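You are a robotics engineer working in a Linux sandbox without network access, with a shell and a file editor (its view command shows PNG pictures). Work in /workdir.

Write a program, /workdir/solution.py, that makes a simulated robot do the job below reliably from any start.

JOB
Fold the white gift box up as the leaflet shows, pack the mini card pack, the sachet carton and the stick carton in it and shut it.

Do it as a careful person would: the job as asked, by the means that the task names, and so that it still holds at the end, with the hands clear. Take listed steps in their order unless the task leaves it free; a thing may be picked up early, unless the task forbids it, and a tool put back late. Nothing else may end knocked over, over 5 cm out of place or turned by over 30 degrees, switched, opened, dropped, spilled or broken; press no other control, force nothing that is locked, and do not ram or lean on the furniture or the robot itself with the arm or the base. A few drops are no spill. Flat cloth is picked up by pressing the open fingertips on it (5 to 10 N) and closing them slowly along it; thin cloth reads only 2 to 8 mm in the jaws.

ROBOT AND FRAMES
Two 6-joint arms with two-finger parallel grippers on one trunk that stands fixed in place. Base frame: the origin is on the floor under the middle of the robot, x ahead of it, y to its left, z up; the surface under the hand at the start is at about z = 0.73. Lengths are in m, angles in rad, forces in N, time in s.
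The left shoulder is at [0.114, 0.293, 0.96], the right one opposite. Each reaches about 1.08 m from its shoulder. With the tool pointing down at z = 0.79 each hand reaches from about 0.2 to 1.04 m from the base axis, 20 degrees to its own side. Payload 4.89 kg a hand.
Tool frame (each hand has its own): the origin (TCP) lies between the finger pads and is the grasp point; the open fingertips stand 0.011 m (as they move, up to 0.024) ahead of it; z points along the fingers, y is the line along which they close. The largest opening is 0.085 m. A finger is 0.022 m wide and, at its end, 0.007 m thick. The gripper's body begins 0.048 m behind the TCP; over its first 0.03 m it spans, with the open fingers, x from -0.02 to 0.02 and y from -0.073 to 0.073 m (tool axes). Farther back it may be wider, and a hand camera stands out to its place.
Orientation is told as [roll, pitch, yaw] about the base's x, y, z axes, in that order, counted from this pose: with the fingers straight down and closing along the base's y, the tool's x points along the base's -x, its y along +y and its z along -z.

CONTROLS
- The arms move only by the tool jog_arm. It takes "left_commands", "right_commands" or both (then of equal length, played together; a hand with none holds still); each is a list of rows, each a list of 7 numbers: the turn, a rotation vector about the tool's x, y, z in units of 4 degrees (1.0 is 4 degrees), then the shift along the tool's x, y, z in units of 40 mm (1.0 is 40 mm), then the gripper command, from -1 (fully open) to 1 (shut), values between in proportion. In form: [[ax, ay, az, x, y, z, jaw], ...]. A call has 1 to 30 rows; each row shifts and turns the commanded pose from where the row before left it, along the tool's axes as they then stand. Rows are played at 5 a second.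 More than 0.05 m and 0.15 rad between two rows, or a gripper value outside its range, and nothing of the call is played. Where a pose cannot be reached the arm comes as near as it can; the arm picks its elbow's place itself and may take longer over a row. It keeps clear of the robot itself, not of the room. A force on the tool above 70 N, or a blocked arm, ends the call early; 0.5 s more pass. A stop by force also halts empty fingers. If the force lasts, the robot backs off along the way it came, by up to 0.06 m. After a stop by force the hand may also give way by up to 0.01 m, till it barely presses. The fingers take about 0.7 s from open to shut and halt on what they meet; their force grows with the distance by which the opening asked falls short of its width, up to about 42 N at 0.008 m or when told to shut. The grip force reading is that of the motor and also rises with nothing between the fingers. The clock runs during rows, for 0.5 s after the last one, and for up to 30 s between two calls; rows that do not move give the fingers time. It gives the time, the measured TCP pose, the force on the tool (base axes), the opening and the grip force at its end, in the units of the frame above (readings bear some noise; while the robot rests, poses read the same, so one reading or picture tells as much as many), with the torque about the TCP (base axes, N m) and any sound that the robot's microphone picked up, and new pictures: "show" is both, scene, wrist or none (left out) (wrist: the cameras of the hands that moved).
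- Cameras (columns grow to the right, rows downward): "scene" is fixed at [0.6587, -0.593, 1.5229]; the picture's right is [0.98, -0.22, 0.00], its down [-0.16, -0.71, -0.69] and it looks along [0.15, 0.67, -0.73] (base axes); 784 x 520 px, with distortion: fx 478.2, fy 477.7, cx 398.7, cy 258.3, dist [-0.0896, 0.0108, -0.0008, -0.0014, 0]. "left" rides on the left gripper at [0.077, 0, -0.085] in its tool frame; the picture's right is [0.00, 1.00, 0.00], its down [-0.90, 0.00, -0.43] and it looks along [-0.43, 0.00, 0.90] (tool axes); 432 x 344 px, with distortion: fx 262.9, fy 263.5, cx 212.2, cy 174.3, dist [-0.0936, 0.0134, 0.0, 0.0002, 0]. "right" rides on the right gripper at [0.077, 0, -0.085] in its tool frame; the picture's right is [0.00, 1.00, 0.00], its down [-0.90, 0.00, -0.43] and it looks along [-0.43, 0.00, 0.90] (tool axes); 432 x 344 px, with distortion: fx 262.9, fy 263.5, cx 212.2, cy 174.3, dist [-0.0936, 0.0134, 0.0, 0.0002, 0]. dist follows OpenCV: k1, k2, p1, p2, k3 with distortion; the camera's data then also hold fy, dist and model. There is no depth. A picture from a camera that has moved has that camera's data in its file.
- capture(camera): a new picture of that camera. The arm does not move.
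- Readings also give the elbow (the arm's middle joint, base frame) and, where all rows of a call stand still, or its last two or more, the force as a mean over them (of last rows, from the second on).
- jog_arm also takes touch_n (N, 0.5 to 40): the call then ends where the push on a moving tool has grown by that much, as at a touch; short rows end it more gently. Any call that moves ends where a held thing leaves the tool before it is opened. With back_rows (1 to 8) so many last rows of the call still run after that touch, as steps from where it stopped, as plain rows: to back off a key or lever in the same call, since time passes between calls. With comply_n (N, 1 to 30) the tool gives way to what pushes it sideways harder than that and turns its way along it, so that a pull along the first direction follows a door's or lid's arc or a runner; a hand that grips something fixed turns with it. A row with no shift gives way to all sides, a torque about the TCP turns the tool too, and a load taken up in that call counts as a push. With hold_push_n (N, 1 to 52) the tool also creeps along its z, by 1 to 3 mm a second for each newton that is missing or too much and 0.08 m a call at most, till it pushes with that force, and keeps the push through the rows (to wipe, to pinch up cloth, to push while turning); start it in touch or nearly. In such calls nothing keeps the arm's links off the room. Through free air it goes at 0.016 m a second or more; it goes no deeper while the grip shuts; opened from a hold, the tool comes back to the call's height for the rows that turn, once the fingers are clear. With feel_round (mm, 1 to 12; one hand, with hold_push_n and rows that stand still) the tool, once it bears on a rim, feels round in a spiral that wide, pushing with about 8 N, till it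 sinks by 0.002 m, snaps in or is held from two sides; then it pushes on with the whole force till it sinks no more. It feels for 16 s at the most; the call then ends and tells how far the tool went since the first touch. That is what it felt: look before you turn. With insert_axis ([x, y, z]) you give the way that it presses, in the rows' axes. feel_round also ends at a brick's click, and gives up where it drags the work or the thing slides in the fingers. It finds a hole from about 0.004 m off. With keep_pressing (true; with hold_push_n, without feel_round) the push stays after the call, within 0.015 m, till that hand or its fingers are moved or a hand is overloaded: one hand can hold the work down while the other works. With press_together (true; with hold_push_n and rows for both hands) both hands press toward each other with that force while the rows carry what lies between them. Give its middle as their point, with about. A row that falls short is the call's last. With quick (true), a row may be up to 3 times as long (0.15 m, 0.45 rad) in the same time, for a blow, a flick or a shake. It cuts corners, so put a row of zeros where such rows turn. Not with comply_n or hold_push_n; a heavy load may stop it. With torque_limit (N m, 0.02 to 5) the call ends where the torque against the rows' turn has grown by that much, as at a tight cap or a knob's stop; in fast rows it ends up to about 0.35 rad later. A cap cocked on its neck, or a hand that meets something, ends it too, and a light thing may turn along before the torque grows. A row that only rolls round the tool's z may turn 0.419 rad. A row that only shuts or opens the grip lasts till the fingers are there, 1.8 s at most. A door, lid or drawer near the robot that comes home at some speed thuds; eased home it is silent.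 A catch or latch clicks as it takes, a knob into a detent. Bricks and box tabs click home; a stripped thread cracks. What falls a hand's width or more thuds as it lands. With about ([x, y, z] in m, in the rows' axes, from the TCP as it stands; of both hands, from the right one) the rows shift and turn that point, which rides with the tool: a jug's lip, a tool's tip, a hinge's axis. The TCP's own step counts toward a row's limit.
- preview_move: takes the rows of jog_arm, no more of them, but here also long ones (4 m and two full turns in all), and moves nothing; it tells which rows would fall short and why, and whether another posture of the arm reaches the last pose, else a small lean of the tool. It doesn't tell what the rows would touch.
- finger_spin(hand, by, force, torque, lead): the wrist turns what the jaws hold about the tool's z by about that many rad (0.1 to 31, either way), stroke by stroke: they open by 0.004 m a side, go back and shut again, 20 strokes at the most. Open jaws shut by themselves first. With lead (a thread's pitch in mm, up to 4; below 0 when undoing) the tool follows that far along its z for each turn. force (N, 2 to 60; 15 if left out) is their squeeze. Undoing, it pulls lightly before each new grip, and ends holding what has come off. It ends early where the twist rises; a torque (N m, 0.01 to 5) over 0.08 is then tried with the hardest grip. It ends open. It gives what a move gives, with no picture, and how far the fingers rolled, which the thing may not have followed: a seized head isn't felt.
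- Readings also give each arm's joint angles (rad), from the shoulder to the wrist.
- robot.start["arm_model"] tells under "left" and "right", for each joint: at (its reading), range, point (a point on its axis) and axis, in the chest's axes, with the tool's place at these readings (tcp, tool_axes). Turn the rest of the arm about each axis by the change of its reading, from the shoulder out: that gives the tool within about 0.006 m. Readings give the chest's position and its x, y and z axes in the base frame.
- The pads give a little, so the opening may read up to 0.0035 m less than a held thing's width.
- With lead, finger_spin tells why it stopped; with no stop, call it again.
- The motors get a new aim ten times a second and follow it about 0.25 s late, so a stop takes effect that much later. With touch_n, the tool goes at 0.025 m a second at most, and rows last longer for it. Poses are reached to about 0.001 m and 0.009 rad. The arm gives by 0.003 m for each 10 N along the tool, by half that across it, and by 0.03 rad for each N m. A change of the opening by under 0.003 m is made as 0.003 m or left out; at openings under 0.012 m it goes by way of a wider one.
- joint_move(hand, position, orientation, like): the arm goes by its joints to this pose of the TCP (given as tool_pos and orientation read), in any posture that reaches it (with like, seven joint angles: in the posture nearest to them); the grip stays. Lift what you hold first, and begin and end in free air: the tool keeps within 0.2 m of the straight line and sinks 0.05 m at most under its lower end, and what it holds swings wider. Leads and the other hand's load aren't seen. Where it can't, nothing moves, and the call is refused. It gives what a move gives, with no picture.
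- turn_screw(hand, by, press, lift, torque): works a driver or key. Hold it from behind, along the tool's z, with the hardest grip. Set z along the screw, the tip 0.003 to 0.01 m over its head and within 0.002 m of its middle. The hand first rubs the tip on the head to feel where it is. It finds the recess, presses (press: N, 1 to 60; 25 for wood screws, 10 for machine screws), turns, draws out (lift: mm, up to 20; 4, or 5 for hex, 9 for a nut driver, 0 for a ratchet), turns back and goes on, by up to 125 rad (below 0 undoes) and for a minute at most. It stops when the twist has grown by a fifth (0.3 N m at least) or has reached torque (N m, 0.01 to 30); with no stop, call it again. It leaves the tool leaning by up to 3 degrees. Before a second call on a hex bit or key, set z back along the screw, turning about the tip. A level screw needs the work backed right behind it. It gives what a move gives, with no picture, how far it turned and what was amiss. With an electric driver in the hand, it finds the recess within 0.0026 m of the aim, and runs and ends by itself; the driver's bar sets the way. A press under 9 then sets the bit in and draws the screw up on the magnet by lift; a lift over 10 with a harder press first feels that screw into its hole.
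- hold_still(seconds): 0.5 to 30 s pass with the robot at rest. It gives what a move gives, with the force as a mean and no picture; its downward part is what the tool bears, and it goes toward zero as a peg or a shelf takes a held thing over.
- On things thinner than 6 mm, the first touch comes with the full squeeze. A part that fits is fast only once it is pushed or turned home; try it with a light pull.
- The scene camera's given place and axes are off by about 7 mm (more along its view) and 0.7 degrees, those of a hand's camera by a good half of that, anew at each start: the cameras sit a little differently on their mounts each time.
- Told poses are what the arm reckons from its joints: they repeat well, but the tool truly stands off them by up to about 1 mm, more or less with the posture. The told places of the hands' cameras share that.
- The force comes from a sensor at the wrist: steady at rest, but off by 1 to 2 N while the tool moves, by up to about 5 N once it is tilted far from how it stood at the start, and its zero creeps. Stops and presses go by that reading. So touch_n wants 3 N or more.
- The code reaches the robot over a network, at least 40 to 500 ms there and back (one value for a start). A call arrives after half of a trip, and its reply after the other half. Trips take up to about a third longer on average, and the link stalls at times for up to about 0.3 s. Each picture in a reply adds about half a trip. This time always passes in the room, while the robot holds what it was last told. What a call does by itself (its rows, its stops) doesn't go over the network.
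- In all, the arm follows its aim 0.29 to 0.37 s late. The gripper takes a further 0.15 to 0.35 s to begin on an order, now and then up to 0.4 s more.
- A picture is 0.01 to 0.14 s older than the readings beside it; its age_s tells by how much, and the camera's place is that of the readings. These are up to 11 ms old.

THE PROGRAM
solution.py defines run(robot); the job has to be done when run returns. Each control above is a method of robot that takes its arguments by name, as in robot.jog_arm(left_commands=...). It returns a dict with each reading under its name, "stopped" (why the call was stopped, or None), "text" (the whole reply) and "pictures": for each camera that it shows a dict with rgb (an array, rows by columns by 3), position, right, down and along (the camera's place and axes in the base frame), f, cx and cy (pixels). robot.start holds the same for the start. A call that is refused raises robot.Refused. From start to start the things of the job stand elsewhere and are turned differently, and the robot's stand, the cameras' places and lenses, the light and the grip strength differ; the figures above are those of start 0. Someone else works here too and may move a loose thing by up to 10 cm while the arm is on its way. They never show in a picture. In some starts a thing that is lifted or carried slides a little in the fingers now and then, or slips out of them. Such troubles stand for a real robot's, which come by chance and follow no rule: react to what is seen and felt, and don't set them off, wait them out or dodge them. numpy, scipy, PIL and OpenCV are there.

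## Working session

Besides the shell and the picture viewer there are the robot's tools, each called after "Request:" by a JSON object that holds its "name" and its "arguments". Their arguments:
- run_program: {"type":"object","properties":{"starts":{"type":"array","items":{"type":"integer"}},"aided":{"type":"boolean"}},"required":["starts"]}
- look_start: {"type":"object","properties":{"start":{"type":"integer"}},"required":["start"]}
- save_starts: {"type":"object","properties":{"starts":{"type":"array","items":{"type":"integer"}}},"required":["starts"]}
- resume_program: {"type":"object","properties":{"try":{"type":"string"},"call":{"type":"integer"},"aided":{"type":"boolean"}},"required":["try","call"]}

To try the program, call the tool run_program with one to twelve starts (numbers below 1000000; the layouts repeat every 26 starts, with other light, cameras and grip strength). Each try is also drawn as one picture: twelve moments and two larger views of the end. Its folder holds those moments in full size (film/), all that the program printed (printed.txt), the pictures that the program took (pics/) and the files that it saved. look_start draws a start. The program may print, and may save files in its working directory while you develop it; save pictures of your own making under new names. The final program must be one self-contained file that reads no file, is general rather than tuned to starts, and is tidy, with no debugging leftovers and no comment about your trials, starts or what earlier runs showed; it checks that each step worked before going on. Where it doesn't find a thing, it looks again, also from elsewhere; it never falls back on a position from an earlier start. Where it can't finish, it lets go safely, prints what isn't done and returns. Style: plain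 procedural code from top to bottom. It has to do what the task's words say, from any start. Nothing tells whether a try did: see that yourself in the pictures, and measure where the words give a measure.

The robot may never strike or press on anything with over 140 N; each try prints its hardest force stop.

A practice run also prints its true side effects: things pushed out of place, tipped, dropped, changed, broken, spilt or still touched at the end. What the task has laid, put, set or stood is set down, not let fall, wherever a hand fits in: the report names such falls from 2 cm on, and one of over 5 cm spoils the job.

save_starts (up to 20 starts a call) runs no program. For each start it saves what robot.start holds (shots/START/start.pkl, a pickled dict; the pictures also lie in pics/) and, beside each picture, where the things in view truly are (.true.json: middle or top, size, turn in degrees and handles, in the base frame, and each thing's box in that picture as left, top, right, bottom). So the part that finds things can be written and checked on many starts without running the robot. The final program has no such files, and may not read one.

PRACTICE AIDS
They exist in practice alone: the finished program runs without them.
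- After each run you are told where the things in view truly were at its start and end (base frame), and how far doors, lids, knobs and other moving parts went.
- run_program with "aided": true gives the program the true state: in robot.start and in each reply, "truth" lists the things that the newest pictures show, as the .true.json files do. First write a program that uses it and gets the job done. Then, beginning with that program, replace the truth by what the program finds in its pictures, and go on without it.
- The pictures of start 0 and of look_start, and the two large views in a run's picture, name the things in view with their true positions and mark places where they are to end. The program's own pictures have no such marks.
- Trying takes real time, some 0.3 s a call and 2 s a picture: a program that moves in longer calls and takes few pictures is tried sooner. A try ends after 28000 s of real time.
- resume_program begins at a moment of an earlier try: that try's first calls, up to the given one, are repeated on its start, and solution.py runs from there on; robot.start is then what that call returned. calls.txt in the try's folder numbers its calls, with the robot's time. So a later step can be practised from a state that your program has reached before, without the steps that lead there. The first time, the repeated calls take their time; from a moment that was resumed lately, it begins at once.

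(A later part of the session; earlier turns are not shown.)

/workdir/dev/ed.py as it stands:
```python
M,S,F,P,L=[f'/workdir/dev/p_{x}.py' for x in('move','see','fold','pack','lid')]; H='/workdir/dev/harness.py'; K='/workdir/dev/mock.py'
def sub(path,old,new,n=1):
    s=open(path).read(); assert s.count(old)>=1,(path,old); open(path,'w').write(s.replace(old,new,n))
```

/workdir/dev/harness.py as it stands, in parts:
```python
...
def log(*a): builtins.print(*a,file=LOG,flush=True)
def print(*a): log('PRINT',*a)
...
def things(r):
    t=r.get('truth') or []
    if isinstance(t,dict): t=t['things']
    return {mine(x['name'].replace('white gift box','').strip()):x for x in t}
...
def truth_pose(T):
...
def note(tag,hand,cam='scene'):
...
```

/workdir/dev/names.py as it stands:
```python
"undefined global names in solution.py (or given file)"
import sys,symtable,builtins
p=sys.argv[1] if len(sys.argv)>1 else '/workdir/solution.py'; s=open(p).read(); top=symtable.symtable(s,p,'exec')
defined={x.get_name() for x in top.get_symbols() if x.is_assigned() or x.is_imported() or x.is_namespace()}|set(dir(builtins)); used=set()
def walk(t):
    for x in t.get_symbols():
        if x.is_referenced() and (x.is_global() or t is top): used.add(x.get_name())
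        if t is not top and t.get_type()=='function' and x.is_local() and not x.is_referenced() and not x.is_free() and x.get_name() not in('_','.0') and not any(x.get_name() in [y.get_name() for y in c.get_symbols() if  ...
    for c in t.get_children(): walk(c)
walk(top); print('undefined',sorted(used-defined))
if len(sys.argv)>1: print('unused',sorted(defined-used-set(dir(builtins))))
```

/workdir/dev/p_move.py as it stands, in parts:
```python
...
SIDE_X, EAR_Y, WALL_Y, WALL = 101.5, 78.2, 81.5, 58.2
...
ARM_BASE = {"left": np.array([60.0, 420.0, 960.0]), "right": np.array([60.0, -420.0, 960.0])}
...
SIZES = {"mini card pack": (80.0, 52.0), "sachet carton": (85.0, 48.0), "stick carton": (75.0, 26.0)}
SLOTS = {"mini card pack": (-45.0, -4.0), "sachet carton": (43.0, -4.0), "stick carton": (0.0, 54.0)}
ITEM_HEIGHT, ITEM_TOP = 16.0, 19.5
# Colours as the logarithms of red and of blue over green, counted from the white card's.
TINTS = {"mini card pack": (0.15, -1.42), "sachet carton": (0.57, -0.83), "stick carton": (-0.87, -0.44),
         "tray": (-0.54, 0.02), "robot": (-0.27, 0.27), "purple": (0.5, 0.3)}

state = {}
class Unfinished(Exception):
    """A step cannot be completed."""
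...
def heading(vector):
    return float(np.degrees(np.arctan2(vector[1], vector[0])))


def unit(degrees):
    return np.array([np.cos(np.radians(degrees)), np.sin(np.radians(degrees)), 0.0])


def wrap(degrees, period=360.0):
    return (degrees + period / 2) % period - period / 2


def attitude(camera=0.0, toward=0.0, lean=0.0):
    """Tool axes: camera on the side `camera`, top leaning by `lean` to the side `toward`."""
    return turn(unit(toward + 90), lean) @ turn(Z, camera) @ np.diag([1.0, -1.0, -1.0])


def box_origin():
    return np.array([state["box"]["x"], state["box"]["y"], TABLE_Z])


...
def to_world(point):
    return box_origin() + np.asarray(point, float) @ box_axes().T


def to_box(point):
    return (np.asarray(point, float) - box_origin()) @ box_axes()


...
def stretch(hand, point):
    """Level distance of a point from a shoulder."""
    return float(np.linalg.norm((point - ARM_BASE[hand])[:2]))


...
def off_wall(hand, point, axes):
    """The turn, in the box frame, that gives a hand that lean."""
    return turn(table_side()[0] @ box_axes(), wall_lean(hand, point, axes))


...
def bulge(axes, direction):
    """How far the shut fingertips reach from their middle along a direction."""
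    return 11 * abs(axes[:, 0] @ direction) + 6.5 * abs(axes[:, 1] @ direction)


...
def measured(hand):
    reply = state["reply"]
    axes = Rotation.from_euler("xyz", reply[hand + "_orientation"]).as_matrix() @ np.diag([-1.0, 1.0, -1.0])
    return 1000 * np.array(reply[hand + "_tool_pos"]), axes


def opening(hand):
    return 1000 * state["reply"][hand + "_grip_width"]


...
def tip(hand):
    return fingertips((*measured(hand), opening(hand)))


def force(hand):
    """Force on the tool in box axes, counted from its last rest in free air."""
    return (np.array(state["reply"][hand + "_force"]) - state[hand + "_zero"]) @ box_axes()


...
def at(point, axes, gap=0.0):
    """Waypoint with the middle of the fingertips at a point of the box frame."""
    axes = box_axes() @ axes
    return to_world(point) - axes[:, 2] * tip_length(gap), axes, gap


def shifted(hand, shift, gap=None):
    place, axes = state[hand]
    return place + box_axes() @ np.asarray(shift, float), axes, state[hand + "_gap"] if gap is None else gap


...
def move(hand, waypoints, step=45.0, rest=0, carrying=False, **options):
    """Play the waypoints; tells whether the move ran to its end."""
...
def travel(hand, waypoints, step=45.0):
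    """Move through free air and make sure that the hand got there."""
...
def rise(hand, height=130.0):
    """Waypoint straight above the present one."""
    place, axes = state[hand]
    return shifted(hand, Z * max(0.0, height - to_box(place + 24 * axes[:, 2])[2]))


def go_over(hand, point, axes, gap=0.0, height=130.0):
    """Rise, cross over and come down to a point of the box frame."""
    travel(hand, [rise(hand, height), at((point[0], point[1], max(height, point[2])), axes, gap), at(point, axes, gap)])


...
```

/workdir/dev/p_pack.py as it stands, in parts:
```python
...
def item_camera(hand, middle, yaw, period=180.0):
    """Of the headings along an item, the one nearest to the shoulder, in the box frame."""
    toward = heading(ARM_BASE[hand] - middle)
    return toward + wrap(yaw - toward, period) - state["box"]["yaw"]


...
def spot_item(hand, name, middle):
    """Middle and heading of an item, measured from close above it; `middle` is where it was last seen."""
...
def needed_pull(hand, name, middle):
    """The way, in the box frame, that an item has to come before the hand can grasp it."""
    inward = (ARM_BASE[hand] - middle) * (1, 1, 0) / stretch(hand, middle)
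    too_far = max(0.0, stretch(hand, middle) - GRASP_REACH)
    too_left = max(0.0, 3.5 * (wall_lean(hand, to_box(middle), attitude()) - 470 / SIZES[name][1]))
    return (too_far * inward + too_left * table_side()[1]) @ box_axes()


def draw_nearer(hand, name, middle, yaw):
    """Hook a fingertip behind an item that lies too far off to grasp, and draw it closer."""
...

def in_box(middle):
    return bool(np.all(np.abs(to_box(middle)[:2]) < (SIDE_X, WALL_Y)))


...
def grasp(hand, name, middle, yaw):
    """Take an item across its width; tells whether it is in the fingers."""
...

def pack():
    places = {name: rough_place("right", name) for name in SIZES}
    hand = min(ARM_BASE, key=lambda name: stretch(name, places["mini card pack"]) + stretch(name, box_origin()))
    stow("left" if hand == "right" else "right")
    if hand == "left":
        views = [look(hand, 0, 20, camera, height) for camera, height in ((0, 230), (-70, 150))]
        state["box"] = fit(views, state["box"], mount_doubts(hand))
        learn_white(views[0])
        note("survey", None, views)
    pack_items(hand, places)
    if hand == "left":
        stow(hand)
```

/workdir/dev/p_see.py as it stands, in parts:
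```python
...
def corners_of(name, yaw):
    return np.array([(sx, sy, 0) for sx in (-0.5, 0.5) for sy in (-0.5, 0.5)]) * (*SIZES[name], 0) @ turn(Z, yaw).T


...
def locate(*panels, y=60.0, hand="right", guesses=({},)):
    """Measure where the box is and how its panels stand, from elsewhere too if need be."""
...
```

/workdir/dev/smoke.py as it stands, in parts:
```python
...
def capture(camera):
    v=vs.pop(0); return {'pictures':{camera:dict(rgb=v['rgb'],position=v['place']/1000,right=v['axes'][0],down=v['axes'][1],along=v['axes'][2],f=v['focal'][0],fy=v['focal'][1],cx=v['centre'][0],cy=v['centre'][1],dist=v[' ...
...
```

Request:
{"name": "resume_program", "arguments": {"try": "051_start30", "call": 207, "aided": true}}

```text
start 30: the program ran to its end; ended at 1417 s after 343 calls; force stops 0; side effects: none; picture: runs/061_start30/film.png
truly, at the start (base frame, m): white gift box middle [0.686, -0.357, 0.731], turned 148.0 degrees; mini card pack middle [0.95, -0.117, 0.742], turned -86.0 degrees; white gift box inside top [0.685, -0.358, 0.733], turned 148.0 degrees; sachet carton middle [1.03, -0.112, 0.742], turned -87.0 degrees; stick carton middle [0.883, -0.121, 0.742], turned -85.0 degrees; white gift box lid middle [0.572, -0.541, 0.731], turned to 0.0 degrees (shut 90.0, open 0.0); white gift box back wall middle [0.627, -0.451, 0.731], turned to -0.0 degrees (shut 90.0, open 0.0); white gift box left lid wing middle [0.672, -0.607, 0.731], turned to 0.0 degrees (shut 90.0, open 0.0); white gift box right front ear middle [0.631, -0.197, 0.731], turned to -0.0 degrees (shut 90.0, open 0.0); white gift box left back ear middle [0.74, -0.517, 0.731], turned to 0.0 degrees (shut 90.0, open 0.0); white gift box right lid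 wing middle [0.468, -0.481, 0.731], turned to 0.0 degrees (shut 90.0, open 0.0); white gift box lid flap middle [0.519, -0.627, 0.731], turned to 0.0 degrees (shut 90.0, open 0.0); white gift box right back ear middle [0.518, -0.38, 0.731], turned to 0.0 degrees (shut 90.0, open 0.0); white gift box inner wall middle [0.778, -0.208, 0.731], turned to -0.0 degrees (shut 90.0, open 0.0); white gift box left side middle [0.797, -0.426, 0.731], turned to 0.0 degrees (shut 90.0, open 0.0); white gift box wall top middle [0.761, -0.235, 0.731], turned to -0.0 degrees (shut 90.0, open 0.0)
truly, at the end (base frame, m): white gift box middle [0.654, -0.321, 0.731], turned 136.0 degrees; mini card pack middle [0.873, -0.124, 0.742], turned -86.0 degrees; white gift box inside top [0.653, -0.322, 0.733], turned 136.0 degrees; sachet carton middle [0.926, -0.116, 0.742], turned -86.0 degrees; stick carton middle [0.832, -0.125, 0.742], turned -86.0 degrees; gift tray middle [0.935, -0.119, 0.736], turned -86.0 degrees; white gift box front wall middle [0.711, -0.263, 0.761], turned to 89.5 degrees (shut 90.0, open 0.0); white gift box wall top middle [0.709, -0.265, 0.79], turned to 87.3 degrees (shut 90.0, open 0.0); white gift box right side middle [0.581, -0.25, 0.761], turned to 89.2 degrees (shut 90.0, open 0.0); burner cap middle [1.045, -0.242, 0.434], turned -135.0 degrees; burner tray middle [1.007, -0.334, 0.433], turned -135.0 degrees; teal t-shirt middle [1.2, -0.428, 0.762], its own corners (two of the hem, then the upper outer ends) [[1.14, -0.376, 0.731], [1.197, -0.421, 0.731], [1.165, -0.533, 0.731], [1.215, -0.335, 0.731]], the middle of its top edge [1.243, -0.503, 0.735], 20% lying open; white gift box right back ear middle [0.548, -0.326, 0.761], turned to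 90.8 degrees (shut 90.0, open 0.0); white gift box back wall middle [0.578, -0.399, 0.741], turned to 19.9 degrees (shut 90.0, open 0.0)
truly, parts that move: white gift box lid turns from 90 (shut) to 0 (open) degrees: 0 at the start, -2.9 to 4.7 on the way, -0.6 at the end; white gift box back wall turns from 90 (shut) to 0 (open) degrees: -0 at the start, -0.1 to 56.7 on the way, 19.9 at the end; white gift box left lid wing turns from 90 (shut) to 0 (open) degrees: 0 at the start, 0 to 163.1 on the way, 96.3 at the end; white gift box right front ear turns from 90 (shut) to 0 (open) degrees: -0 at the start, -40.7 to 154.2 on the way, 89.6 at the end; white gift box left back ear turns from 90 (shut) to 0 (open) degrees: 0 at the start, -28.6 to 152.9 on the way, 88.3 at the end; white gift box right lid wing turns from 90 (shut) to 0 (open) degrees: 0 at the start, 0 to 160.9 on the way, 95 at the end; white gift box lid flap turns from 90 (shut) to 0 (open) degrees: 0 at the start, 0 to 130.5 on the way, 76.4 at the end; white gift box right back ear turns from 90 (shut) to 0 (open) degrees: 0 at the start, -40.6 to 156.7 on the way, 90.8 at the end
```

```bash
cd /workdir; sed -i "s/ | grep -E/ | sed 's\/ stopped in row\/ row\/; s\/(\\\\(left\\\\|right\\\\) hand): the force on the tool\/\/' | grep -E/" dev/last; dev/last 1 . 120 | grep -v "^ fit.*moved \[-\?0"
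```

```text
#### runs/061_start30
== pack t637 06:19:02 cpu1
 item1 mini s [-54 -335] r10.2 err [-24 -2] -4 z742
 item2 sach s [-112 -401] r8.6 err [-15.8 -0.8] -3 z742
 item3 stic s [-25 -302] r1.1 err [-1 -1.4] -1 z742
 item5 mini r [-69 -353] r0.5 err [-1 -0] -0 z742
 item7 mini r [-43 -324] r0.8 err [-0.6 0.7] 1 z742
 item8 mini r [-42 -324] r0.9 err [-0.9 0.7] 0 z742
 stop r [-43 -323 20] F [-0 -1 2] row 17  changed by as mu
grasp r t683 [-43 -323 20] e [0.1 -0 2.3] F [1 1 5] w47.3 
PRINT Trouble: the mini card pack is not in the fingers
 item10 stic r [-16 -295] r0.9 err [-0.9 -0] 1 z742
 item11 stic r [-16 -295] r0.6 err [-1.5 0.5] 0 z742
 stop r [-16 -295 20] F [-0 1 2] row 17  changed by as mu
grasp r t706 [-15 -295 20] e [0 0 -0.2] F [-0 -0 -0] w20.5 
PRINT Trouble: the stick carton is not in the fingers
 item13 sach r [-121 -413] r0.7 err [-0.8 0.7] -0 z742
 stop r [-148 -442 20] F [-0 -0 0] row 6  changed by as muc
 item15 sach r [-47 -334] r1.0 err [-0.6 0.5] 0 z742
 item16 sach r [-47 -333] r1.0 err [-0.9 0.5] 0 z742
 stop r [-47 -333 20] F [-0 -0 1] row 18  changed by as mu
grasp r t756 [-47 -334 20] e [0.5 0.1 1.4] F [1 0 4] w43.6 
PRINT Trouble: the sachet carton is not in the fingers
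 item18 mini r [-15 -295] r0.3 err [-1.8 0.2] 1 z742
 item19 mini r [-15 -295] r0.6 err [-1.7 0.7] 1 z742
 stop r [-15 -296 20] F [-0 -0 2] row 17  changed by as mu
grasp r t780 [-15 -296 20] e [0.1 -0.2 2.1] F [0 1 5] w47.5 
PRINT Trouble: the mini card pack is not in the fingers
 item21 stic r [11 -265] r0.7 err [-2.3 0.3] 1 z742
 item22 stic r [11 -266] r0.5 err [-1.9 0.7] 1 z742
 stop r [12 -266 20] F [0 0 2] row 17  changed by as mu
grasp r t804 [12 -265 19] e [0.1 0.8 -0.6] F [-1 0 1] w20.9 
PRINT Trouble: the stick carton is not in the fingers
 item24 sach r [-47 -335] r1.0 err [-1.3 0.7] 1 z742
 item25 sach r [-48 -335] r1.1 err [-1.3 0.7] 1 z742
 stop r [-48 -335 21] F [1 -0 1] row 17  changed by as mu
grasp r t827 [-49 -335 21] e [-0.1 0.1 1.6] F [1 -1 3] w43.1 
PRINT Trouble: the sachet carton is not in the fingers
 item27 mini r [-15 -296] r0.5 err [-0.8 0.7] 1 z742
 item28 mini r [-15 -296] r0.6 err [-1.1 0.8] 1 z742
 stop r [-15 -296 19] F [0 0 1] row 19  changed by as mu
 item30 mini r [-16 -296] r0.6 err [-0.6 0.2] 1 z742
 item31 mini r [-16 -296] r0.7 err [-0.8 0.5] 1 z742
 stop r [-15 -296 20] F [0 -0 2] row 17  changed by as mu
grasp r t875 [-16 -297 20] e [-0.2 -0.2 2] F [0 0 4] w47.5 
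PRINT Trouble: the mini card pack is not in the fingers
 item33 stic r [11 -265] r0.6 err [-1 0.1] 1 z742
 item34 stic r [11 -266] r0.5 err [-1 0.7] 1 z742
 stop r [11 -264 19] F [-0 -1 1] row 19  changed by as mu
 item36 stic r [11 -265] r0.5 err [-1.9 0.6] 1 z742
 item37 stic r [11 -265] r0.5 err [-1.9 0.5] 1 z742
 stop r [10 -266 19] F [1 1 2] row 17  changed by as mu
grasp r t926 [11 -266 20] e [0.6 0.3 -0.1] F [-0 0 1] w20.5 
PRINT Trouble: the stick carton is not in the fingers
 item39 sach r [-49 -335] r1.0 err [-1.1 0.3] 1 z742
 item40 sach r [-48 -335] r1.0 err [-1.3 0.4] 1 z742
 stop r [-48 -335 20] F [0 0 1] row 19  changed by as mu
 item42 sach r [-49 -336] r0.9 err [-0.9 0.6] 1 z742
 item43 sach r [-48 -335] r0.9 err [-1.5 0.5] 1 z742
 stop r [-48 -335 21] F [0 -0 1] row 17  changed by as mu
grasp r t973 [-49 -335 20] e [0.2 0.4 1.4] F [0 0 4] w43.1 
PRINT Trouble: the sachet carton is not in the fingers
 item45 mini r [-17 -295] r0.4 err [-0.4 0.4] 1 z742
 item46 mini r [-16 -295] r0.6 err [-1 0.4] 1 z742
 stop r [-16 -295 19] F [1 1 1] row 18  changed by as mu
grasp r t998 [-16 -295 19] e [-0.3 -0.1 2.2] F [-0 0 5] w47.3 
PRINT Trouble: the mini card pack is not in the fingers
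 item48 stic r [11 -265] r0.6 err [-1.3 0.1] 1 z742
 item49 stic r [12 -265] r0.6 err [-1.5 1] 0 z742
 stop r [11 -265 20] F [-0 1 2] row 18  changed by as mu
grasp r t1022 [11 -265 20] e [0.2 0.1 -0.1] F [-0 -0 0] w20.9 
PRINT Trouble: the stick carton is not in the fingers
 item51 sach r [-50 -336] r0.8 err [-0.3 0.1] 1 z742
 item52 sach r [-49 -336] r0.8 err [-0.8 0.6] 1 z742
 stop r [-48 -336 21] F [0 0 2] row 17  changed by as mu
grasp r t1045 [-48 -336 21] e [0.1 -0.1 1.4] F [0 -0 3] w43.6 
PRINT Trouble: the sachet carton is not in the fingers
 item54 mini r [-17 -295] r0.4 err [-0.2 0.2] 0 z742
 item55 mini r [-16 -295] r0.5 err [-0.8 0.7] -0 z742
 stop r [-16 -296 19] F [-0 -0 1] row 19  changed by as mu
 item57 mini r [-17 -295] r0.4 err [0 -0.1] -0 z742
 item58 mini r [-17 -294] r0.5 err [-0.8 -0.1] 0 z742
 stop r [-17 -294 20] F [0 1 2] row 18  changed by as mu
grasp r t1094 [-17 -294 20] e [0.2 -0.1 2.1] F [0 1 5] w48.0 
PRINT Trouble: the mini card pack is not in the fingers
 item60 stic r [12 -265] r0.7 err [-1.4 0.4] 0 z742
 item61 stic r [12 -265] r0.5 err [-1.5 0.5] -0 z742
 stop r [11 -265 20] F [-0 0 1] row 19  changed by as mu
 item63 stic r [12 -265] r0.5 err [-1.1 0.5] 0 z742
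 item64 stic r [12 -265] r0.6 err [-1.4 0.3] 0 z742
 stop r [12 -265 20] F [1 1 1] row 17  changed by as mu
grasp r t1147 [12 -265 20] e [0.1 -0 0.2] F [0 0 0] w20.9 
PRINT Trouble: the stick carton is not in the fingers
 item66 sach r [-50 -336] r0.8 err [-0.9 0.3] -0 z742
 item67 sach r [-49 -336] r0.9 err [-1.3 0.6] -0 z742
 stop r [-49 -336 20] F [0 0 1] row 19  changed by as mu
 item69 sach r [-50 -336] r0.9 err [-0.9 0.3] -0 z742
 item70 sach r [-49 -336] r0.9 err [-1.2 0.5] -0 z742
 stop r [-49 -337 21] F [-0 -0 1] row 17  changed by as mu
grasp r t1194 [-49 -336 21] e [0.1 0.3 1.5] F [1 -0 3] w43.6 
PRINT Trouble: the sachet carton is not in the fingers
 item72 mini r [-17 -295] r0.4 err [-1.1 0.8] 1 z742
 item73 mini r [-17 -295] r0.5 err [-1.2 0.9] 1 z742
 stop r [-17 -295 20] F [0 0 1] row 18  changed by as mu
grasp r t1219 [-17 -296 19] e [0.2 -0.1 1.9] F [-0 1 4] w47.5 
PRINT Trouble: the mini card pack is not in the fingers
 item75 stic r [12 -264] r0.6 err [-1.9 0.2] -0 z742
 item76 stic r [12 -264] r0.6 err [-2 0.3] -0 z742
 stop r [11 -264 20] F [0 -1 1] row 18  changed by as mu
grasp r t1243 [11 -264 20] e [0.2 -0.1 0.1] F [-0 -1 1] w20.9 
PRINT Trouble: the stick carton is not in the fingers
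 item78 sach r [-50 -336] r0.8 err [-0.5 0.1] 1 z742
 item79 sach r [-50 -336] r0.8 err [-0.7 0.7] 1 z742
 stop r [-50 -337 21] F [-1 -0 1] row 17  changed by as mu
grasp r t1266 [-50 -337 21] e [0.1 0.2 1.3] F [0 -0 2] w43.6 
PRINT Trouble: the sachet carton is not in the fingers
 item81 mini r [-17 -295] r0.4 err [-0.8 0.9] 0 z742
 item82 mini r [-17 -295] r0.3 err [-1.1 1] 1 z742
 stop r [-17 -295 19] F [-0 -0 1] row 19  changed by as mu
 item84 mini r [-17 -295] r0.4 err [-0.8 0.4] 1 z742
 item85 mini r [-17 -294] r0.5 err [-1.1 0.5] 1 z742
 stop r [-18 -294 20] F [-1 -1 1] row 18  changed by as mu
grasp r t1316 [-17 -294 19] e [0.3 -0.1 1.9] F [0 1 3] w47.3 
PRINT Trouble: the mini card pack is not in the fingers
 item87 stic r [11 -265] r0.6 err [-1.5 -0.1] -0 z742
 item88 stic r [12 -265] r0.5 err [-1.8 0.5] -0 z742
 stop r [12 -265 20] F [0 -1 1] row 19  changed by as mu
 item90 stic r [11 -264] r0.6 err [-1.6 0.6] -0 z742
 item91 stic r [11 -265] r0.5 err [-1.2 1.1] -1 z742
 stop r [12 -264 20] F [0 0 1] row 17  changed by as mu
grasp r t1366 [12 -264 20] e [-0.1 0.1 0.1] F [0 0 0] w21.6 
PRINT Trouble: the stick carton is not in the fingers
 item93 sach r [-50 -336] r0.9 err [-0.5 -0] 1 z742
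 item94 sach r [-50 -336] r1.0 err [-1.2 0.2] 0 z742
 stop r [-49 -335 19] F [0 1 1] row 19  changed by as mu
 item96 sach r [-50 -336] r0.8 err [-0.7 0.3] 1 z742
 item97 sach r [-50 -336] r0.8 err [-0.8 0] 1 z742
 stop r [-49 -336 21] F [-0 -0 2] row 17  changed by as mu
grasp r t1413 [-50 -337 21] e [-0.6 -0.6 1.2] F [1 -1 4] w43.6 
PRINT Trouble: the sachet carton is not in the fingers
FAIL Unfinished('not packed: mini card pack, stick carton, sachet carton') ['pack:1247', 'pack_items:1235']
left [575.1 -11.5 206] e [0.1 -0.4 -0.6] F [0.6 0.1 -0.9] q [40 -13 0 129 116 90 -20]
right [-50 -336.9 21.1] e [-0.5 -0.6 -0.6] F [-0.1 -0.1 0.2] q [11 74 0 25 102 90 -83]
time: 1415.4
fw:90 wt:87 ns:89 nbe:91 bw:20
```

```bash
cd /workdir
cat > dev/extra.py <<'E'
def show(tag,hand='right'):
    T=things(state['robot'].capture(camera=hand))
    log(tag,tip(hand).round(1),'F',force(hand).round(),[(k[:4],to_box(1000*np.array(v['centre'])).round().tolist(),round(wrap(v['yaw']-state['box']['yaw'],180))) for k,v in T.items() if k in SIZES],truth_pose(T) and to_box(truth_pose(T)[0]).round())
def probe():
    hand='right'
    for p,way,gap,dz,lean in (((0,54),X,0,-2,0),((0,54),-X,0,-5,0),((43,-4),-Y,30,-3,0),((-45,-4),-Y,0,-3,-25)):
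        axes=attitude(0,heading(way),lean)
        go_over(hand,(*p,70),axes,gap); show('over')
        move(hand,[at((*p,12),axes,gap)],step=4,touch_n=4); move(hand,[shifted(hand,dz*Z)],rest=1); show('press')
        move(hand,[shifted(hand,20*way)],step=4,rest=1); show('drag')
E
dev/mk probe 51 pack s=46 v=0; python dev/names.py
```

```text
resume 051_start46 ['272', '713.4', 's', 'hold_still']
undefined []
```

Request:
{"name": "resume_program", "arguments": {"try": "051_start46", "call": 272, "aided": true}}

```text
start 46: the program ran to its end; ended at 753 s after 29 calls; force stops 0; side effects: gift cards is still touched; picture: runs/062_start46/film.png
truly, at the start (base frame, m): white gift box middle [0.515, -0.587, 0.731], turned 153.0 degrees; mini card pack middle [0.755, -0.301, 0.742], turned 55.0 degrees; white gift box inside top [0.514, -0.588, 0.733], turned 153.0 degrees; sachet carton middle [0.689, -0.255, 0.742], turned 54.0 degrees; stick carton middle [0.81, -0.339, 0.742], turned 56.0 degrees; white gift box right side middle [0.399, -0.527, 0.731], turned to 0.0 degrees (shut 90.0, open 0.0); white gift box right front ear middle [0.449, -0.431, 0.731], turned to -0.0 degrees (shut 90.0, open 0.0); white gift box right back ear middle [0.35, -0.622, 0.731], turned to 0.0 degrees (shut 90.0, open 0.0); white gift box front wall middle [0.566, -0.488, 0.731], turned to -0.0 degrees (shut 90.0, open 0.0); white gift box back wall middle [0.464, -0.685, 0.731], turned to -0.0 degrees (shut 90.0, open 0.0); white gift box wall top middle [0.581, -0.46, 0.731], turned to -0.0 degrees (shut 90.0, open 0.0); white gift box inner wall middle [0.596, -0.431, 0.731], turned to -0.0 degrees (shut 90.0, open 0.0); white gift box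 right lid wing middle [0.308, -0.727, 0.731], turned to 0.0 degrees (shut 90.0, open 0.0); white gift box lid middle [0.415, -0.779, 0.731], turned to 0.0 degrees (shut 90.0, open 0.0); white gift box left side middle [0.631, -0.647, 0.731], turned to 0.0 degrees (shut 90.0, open 0.0); white gift box left front ear middle [0.68, -0.551, 0.731], turned to -0.0 degrees (shut 90.0, open 0.0)
truly, at the end (base frame, m): white gift box middle [0.581, -0.408, 0.731], turned 136.0 degrees; mini card pack middle [0.618, -0.438, 0.741], turned -44.0 degrees; white gift box inside top [0.58, -0.409, 0.733], turned 136.0 degrees; sachet carton middle [0.555, -0.374, 0.741], turned -45.0 degrees; stick carton middle [0.543, -0.446, 0.741], turned -44.0 degrees; white gift box left side middle [0.654, -0.479, 0.761], turned to 89.7 degrees (shut 90.0, open 0.0); white gift box left back ear middle [0.578, -0.515, 0.761], turned to 88.7 degrees (shut 90.0, open 0.0); white gift box inner wall middle [0.634, -0.354, 0.761], turned to 89.9 degrees (shut 90.0, open 0.0); white gift box wall top middle [0.636, -0.351, 0.79], turned to 89.4 degrees (shut 90.0, open 0.0); white gift box front wall middle [0.639, -0.349, 0.761], turned to 89.5 degrees (shut 90.0, open 0.0); white gift box back wall middle [0.505, -0.486, 0.742], turned to 20.2 degrees (shut 90.0, open 0.0); white gift box right back ear middle [0.475, -0.413, 0.761], turned to 90.1 degrees (shut 90.0, open 0.0); white gift box right front ear middle [0.584, -0.301, 0.761], turned to 89.6 degrees (shut 90.0, open 0.0); white gift box right side middle [0.508, -0.337, 0.761], turned to 89.4 degrees (shut 90.0, open 0.0); white gift box lid middle [0.436, -0.557, 0.776], turned to -1.4 degrees (shut 90.0, open 0.0); gift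 tray middle [0.745, -0.294, 0.736], turned 55.0 degrees
truly, parts that move: white gift box right side turns from 90 (shut) to 0 (open) degrees: 0 at the start, 0 to 151.4 on the way, 89.4 at the end; white gift box right front ear turns from 90 (shut) to 0 (open) degrees: -0 at the start, -45.8 to 155 on the way, 89.6 at the end; white gift box right back ear turns from 90 (shut) to 0 (open) degrees: 0 at the start, -45.7 to 155.9 on the way, 90.1 at the end; white gift box front wall turns from 90 (shut) to 0 (open) degrees: -0 at the start, -0 to 90.4 on the way, 89.5 at the end; white gift box back wall turns from 90 (shut) to 0 (open) degrees: -0 at the start, -0.1 to 62.8 on the way, 20.2 at the end; white gift box wall top turns from 90 (shut) to 0 (open) degrees: -0 at the start, -0 to 98 on the way, 89.4 at the end; white gift box inner wall turns from 90 (shut) to 0 (open) degrees: -0 at the start, -0 to 109.3 on the way, 89.9 at the end; white gift box right lid wing turns from 90 (shut) to 0 (open) degrees: 0 at the start, 0 to 162.5 on the way, 95.7 at the end
```

```bash
cd /workdir; dev/last 1 . 200
```

```text
#### runs/062_start46
== probe t713 06:31:02 cpu1
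over [0.2 54.2 69.7] F [0 0 0] [('mini', [-46.0, -3.0, 11.0], 0), ('sach', [43.0, -5.0, 11.0], -1), ('stic', [0.0, 54.0, 11.0], 0)] [1 -1 0]
 stop r [0 54 18] F [0 -1 1] row 15  changed by as mu
press [0 54.2 17.8] F [1 0 5] [('mini', [-46.0, -3.0, 11.0], 0), ('sach', [43.0, -5.0, 11.0], -1), ('stic', [0.0, 54.0, 11.0], 0)] [1 -1 0]
drag [19.3 54.5 17.9] F [-2 0 5] [('mini', [-35.0, -4.0, 11.0], 0), ('sach', [54.0, -5.0, 11.0], -1), ('stic', [13.0, 54.0, 11.0], -1)] [12 -0 0]
over [0 54.1 70.4] F [0 0 0] [('mini', [-35.0, -4.0, 11.0], 0), ('sach', [54.0, -5.0, 11.0], -1), ('stic', [13.0, 54.0, 11.0], -1)] [12 -0 0]
 stop r [0 54 18] F [-1 -0 1] row 15  changed by as mu
press [0.1 53.9 17.7] F [1 1 13] [('mini', [-35.0, -4.0, 11.0], 0), ('sach', [54.0, -5.0, 11.0], -1), ('stic', [13.0, 54.0, 11.0], -1)] [12 -0 0]
drag [-18.1 53.4 17.8] F [5 -0 14] [('mini', [-53.0, -5.0, 11.0], 0), ('sach', [36.0, -6.0, 11.0], -1), ('stic', [-5.0, 54.0, 11.0], 0)] [-6 -1 0]
over [42.7 -4 69.8] F [0 0 0] [('mini', [-53.0, -5.0, 11.0], 0), ('sach', [36.0, -6.0, 11.0], -1), ('stic', [-5.0, 54.0, 11.0], 0)] [-6 -1 0]
 stop r [43 -4 18] F [0 -0 1] row 15  changed by as mu
press [42.6 -4.1 17.9] F [1 1 8] [('mini', [-53.0, -5.0, 11.0], 0), ('sach', [36.0, -6.0, 11.0], -1), ('stic', [-5.0, 54.0, 11.0], 0)] [-6 -1 0]
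drag [42.9 -22.2 17.8] F [1 4 10] [('mini', [-53.0, -8.0, 11.0], 0), ('sach', [35.0, -10.0, 11.0], -1), ('stic', [-5.0, 50.0, 11.0], 0)] [-7 -4 0]
over [-44.6 -3.1 69.9] F [0 0 0] [('mini', [-53.0, -8.0, 11.0], 0), ('sach', [36.0, -11.0, 11.0], -1), ('stic', [-5.0, 50.0, 11.0], 0)] [-7 -4 0]
 stop r [-45 -4 20] F [0 -1 1] row 15  changed by as mu
press [-44.7 -3.8 19.5] F [2 -0 8] [('mini', [-53.0, -8.0, 11.0], 0), ('sach', [36.0, -11.0, 11.0], -1), ('stic', [-5.0, 50.0, 11.0], 0)] [-7 -4 0]
drag [-44.7 -22.4 19.6] F [0 3 8] [('mini', [-56.0, -23.0, 11.0], 0), ('sach', [34.0, -25.0, 11.0], -1), ('stic', [-8.0, 35.0, 11.0], 0)] [-8 -19 0]
DONE t753 06:31:24
```

```bash
cd /workdir; rm dev/extra.py; python - <<'E'
exec(open('/workdir/dev/ed.py').read())
s=open(P).read()
a=s.index('def in_box'); b=s.index('def pack():')
s=s[:a]+'''def grasp(hand, name, middle, yaw, across, offset):
    """Take an item across its length (0) or width (1), `offset` from its middle; tells whether it is in the fingers."""
    size = SIZES[name][across]
    toward = heading(ARM_BASE[hand] - middle) - state["box"]["yaw"]
    axes = attitude(item_camera(hand, middle, yaw + 90 - 90 * across), toward, max(0.0, (stretch(hand, middle) - 905) / 4.6))
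    axes = off_wall(hand, to_box(middle), axes) @ axes
    height = 7.5 + bulge(axes, Z) + 0.3 * size * abs(axes[2, 1])
    place, axes, _ = at(to_box(middle) + offset * unit(heading(axes[:, 0])) + height * Z, axes, size)
    gap = min(85.0, size + 14)
    travel(hand, [(place + 85 * Z, axes, gap)])
    if not move(hand, [(place, axes, gap)], step=5, touch_n=6):
        place = state[hand][0] + 1.5 * Z
        if tip(hand)[2] > ITEM_TOP - 2:
            return False
    move(hand, [(place, axes, size - 5)], rest=4)
    note("grasp", hand, None)
    return abs(opening(hand) - size + 0.5) < 2.5


def carry(hand, place, axes):
    """Carry the held item above the box's walls and lower it onto a place; tells whether it got down."""
    gap = state[hand + "_gap"]
    if not move(hand, [rise(hand, 78), (place + 73 * Z, axes, gap)], step=25, rest=1, carrying=True):
        return False
    for _ in range(2):
        move(hand, [(place - 2 * Z, axes, gap)], step=4, carrying=True, touch_n=6)
        if measured(hand)[0][2] < place[2] + 8:
            break
    return measured(hand)[0][2] < place[2] + 8 + ITEM_HEIGHT


def put_in(hand, name, across, offset):
    """Set the held item down in the box, or else back where it lay. Held by its ends, it has to stay off the sides."""
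    place, axes = state[hand]
    camera = item_camera(hand, box_origin(), state["box"]["yaw"] + 90 - 90 * across)
    level = attitude(camera, camera, -np.degrees(np.arcsin(axes[2, 0])))
    x, y = SLOTS[name]
    point = (x if across else np.clip(x, -18, 18), y, 7.0 + bulge(level, Z)) + offset * unit(camera)
    if not carry(hand, *at(point, level, SIZES[name][across])[:2]):
        carry(hand, place, axes)
        raise Unfinished(f"something is in the way of the {name}")
    note("set", hand, None)


def is_packed(name, middle, yaw, slack):
    """Within `slack` of its place in the box, and clear of where the wings and the flap come down."""
    x, y, _ = to_box(middle + corners_of(name, yaw)).T
    astray = np.abs(np.column_stack([x, y]) - SLOTS[name]) - np.divide(SIZES[name], 2)
    return astray.max() < slack and np.abs(x).max() < 90 and -66 < y.min() and y.max() < 78


def pack_items(hand, places):
    tries = dict.fromkeys(SIZES, 0)

    def turn_of(name):
        """First one that lies astray in the box; last one that would have to be drawn past the others."""
        outside = np.any(np.abs(to_box(places[name])[:2]) > (SIDE_X, WALL_Y))
        return outside, tries[name] // 5, np.linalg.norm(needed_pull(hand, name, places[name])), tries[name]

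    for _ in range(30):
        name = min(tries, key=turn_of)
        locate(y=20, hand=hand)
        places[name], yaw = spot_item(hand, name, places[name])
        if is_packed(name, places[name], yaw, 9 if tries[name] < 5 else 200):
            del tries[name]
            if not tries:
                return
        elif name == min(tries, key=turn_of):
            try:
                if needed_pull(hand, name, places[name]).any():
                    draw_nearer(hand, name, places[name], yaw)
                else:
                    grip = GRIPS[name][tries[name] % len(GRIPS[name])]
                    tries[name] += 1
                    if not grasp(hand, name, places[name], yaw, *grip):
                        raise Unfinished(f"the {name} is not in the fingers")
                    put_in(hand, name, *grip)
            except Unfinished as trouble:
                print("Trouble:", trouble)
            places[name] = to_world(tip(hand) * (1, 1, 0))
            move(hand, [shifted(hand, 0 * Z, min(85.0, state[hand + "_gap"] + 13))], rest=3)
    raise Unfinished("not packed: " + ", ".join(tries))


'''+s[b:]
s=s.replace("grip = GRIPS[name][tries[name] % len(GRIPS[name])]","grips = [grip for grip in GRIPS if SIZES[name][grip[0]] < 82]\n                    grip = grips[tries[name] % len(grips)]")
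open(P,'w').write(s)
sub(M,'''ITEM_HEIGHT, ITEM_TOP = 16.0, 19.5
''','''ITEM_HEIGHT, ITEM_TOP = 16.0, 19.5
# Grips to try in turn: across an item's width (1) or length (0), and how far from its middle.
GRIPS = ((1, 0.0), (1, 0.0), (0, 0.0), (1, 22.0), (1, -22.0))
''')
E
grep -n "nudge" dev/*.py | head; grep -n " 1415\.[0-9] s\| 141[0-9]\.[0-9] s" runs/061_start30/calls.txt | tail -3; grep -E " 7(5[3-9]|6[0-2])\.[0-9] s" runs/061_start30/calls.txt;  dev/mk pack,shut_box 51 lift_lid s=30 v=0; python dev/names.py
```

```text
dev/p_see.py:190:            nudged = (changed(change + 0.01 * step) for step in np.eye(len(keys)))
dev/p_see.py:191:            shifts = [project(view, place_marks(panel_frames(other), names, spots), other) - pixels for other in nudged]
548:548 1413.3 s jog_arm
549:549 1415.4 s jog_arm
550:550 1416.4 s jog_arm
260 753.9 s jog_arm
261 755.8 s jog_arm
262 757.8 s jog_arm
resume 051_start30 ['207', '636.7', 's', 'hold_still']
undefined []
```

```bash
cd /workdir; ls; ls dev; cat dev/ALL; wc -l dev/p_*.py
```

```text
bak
dev
pics
runs
shots
solution.py
start0
ALL
ed.py
grip.py
harness.py
items.py
kin.py
last
lay.py
lib0.py
lib1.py
m1.png
m2.png
mk
mk2
mock.py
mont.py
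names.py
p_fold.py
p_lid.py
p_move.py
p_pack.py
p_run.py
p_see.py
poses.py
smoke.py
t_all.py
t_col.py
t_edge.py
t_fit.py
t_item.py
t_items.py
t_lib.py
t_mask.py
t_see.py
t_wall.py
tail
util.py
survey,fold_sides,fold_ears,fold_front,fold_lid_panels,lift_lid,pack,shut_box
  305 dev/p_fold.py
  132 dev/p_lid.py
  301 dev/p_move.py
  161 dev/p_pack.py
   39 dev/p_run.py
  470 dev/p_see.py
 1408 total
```

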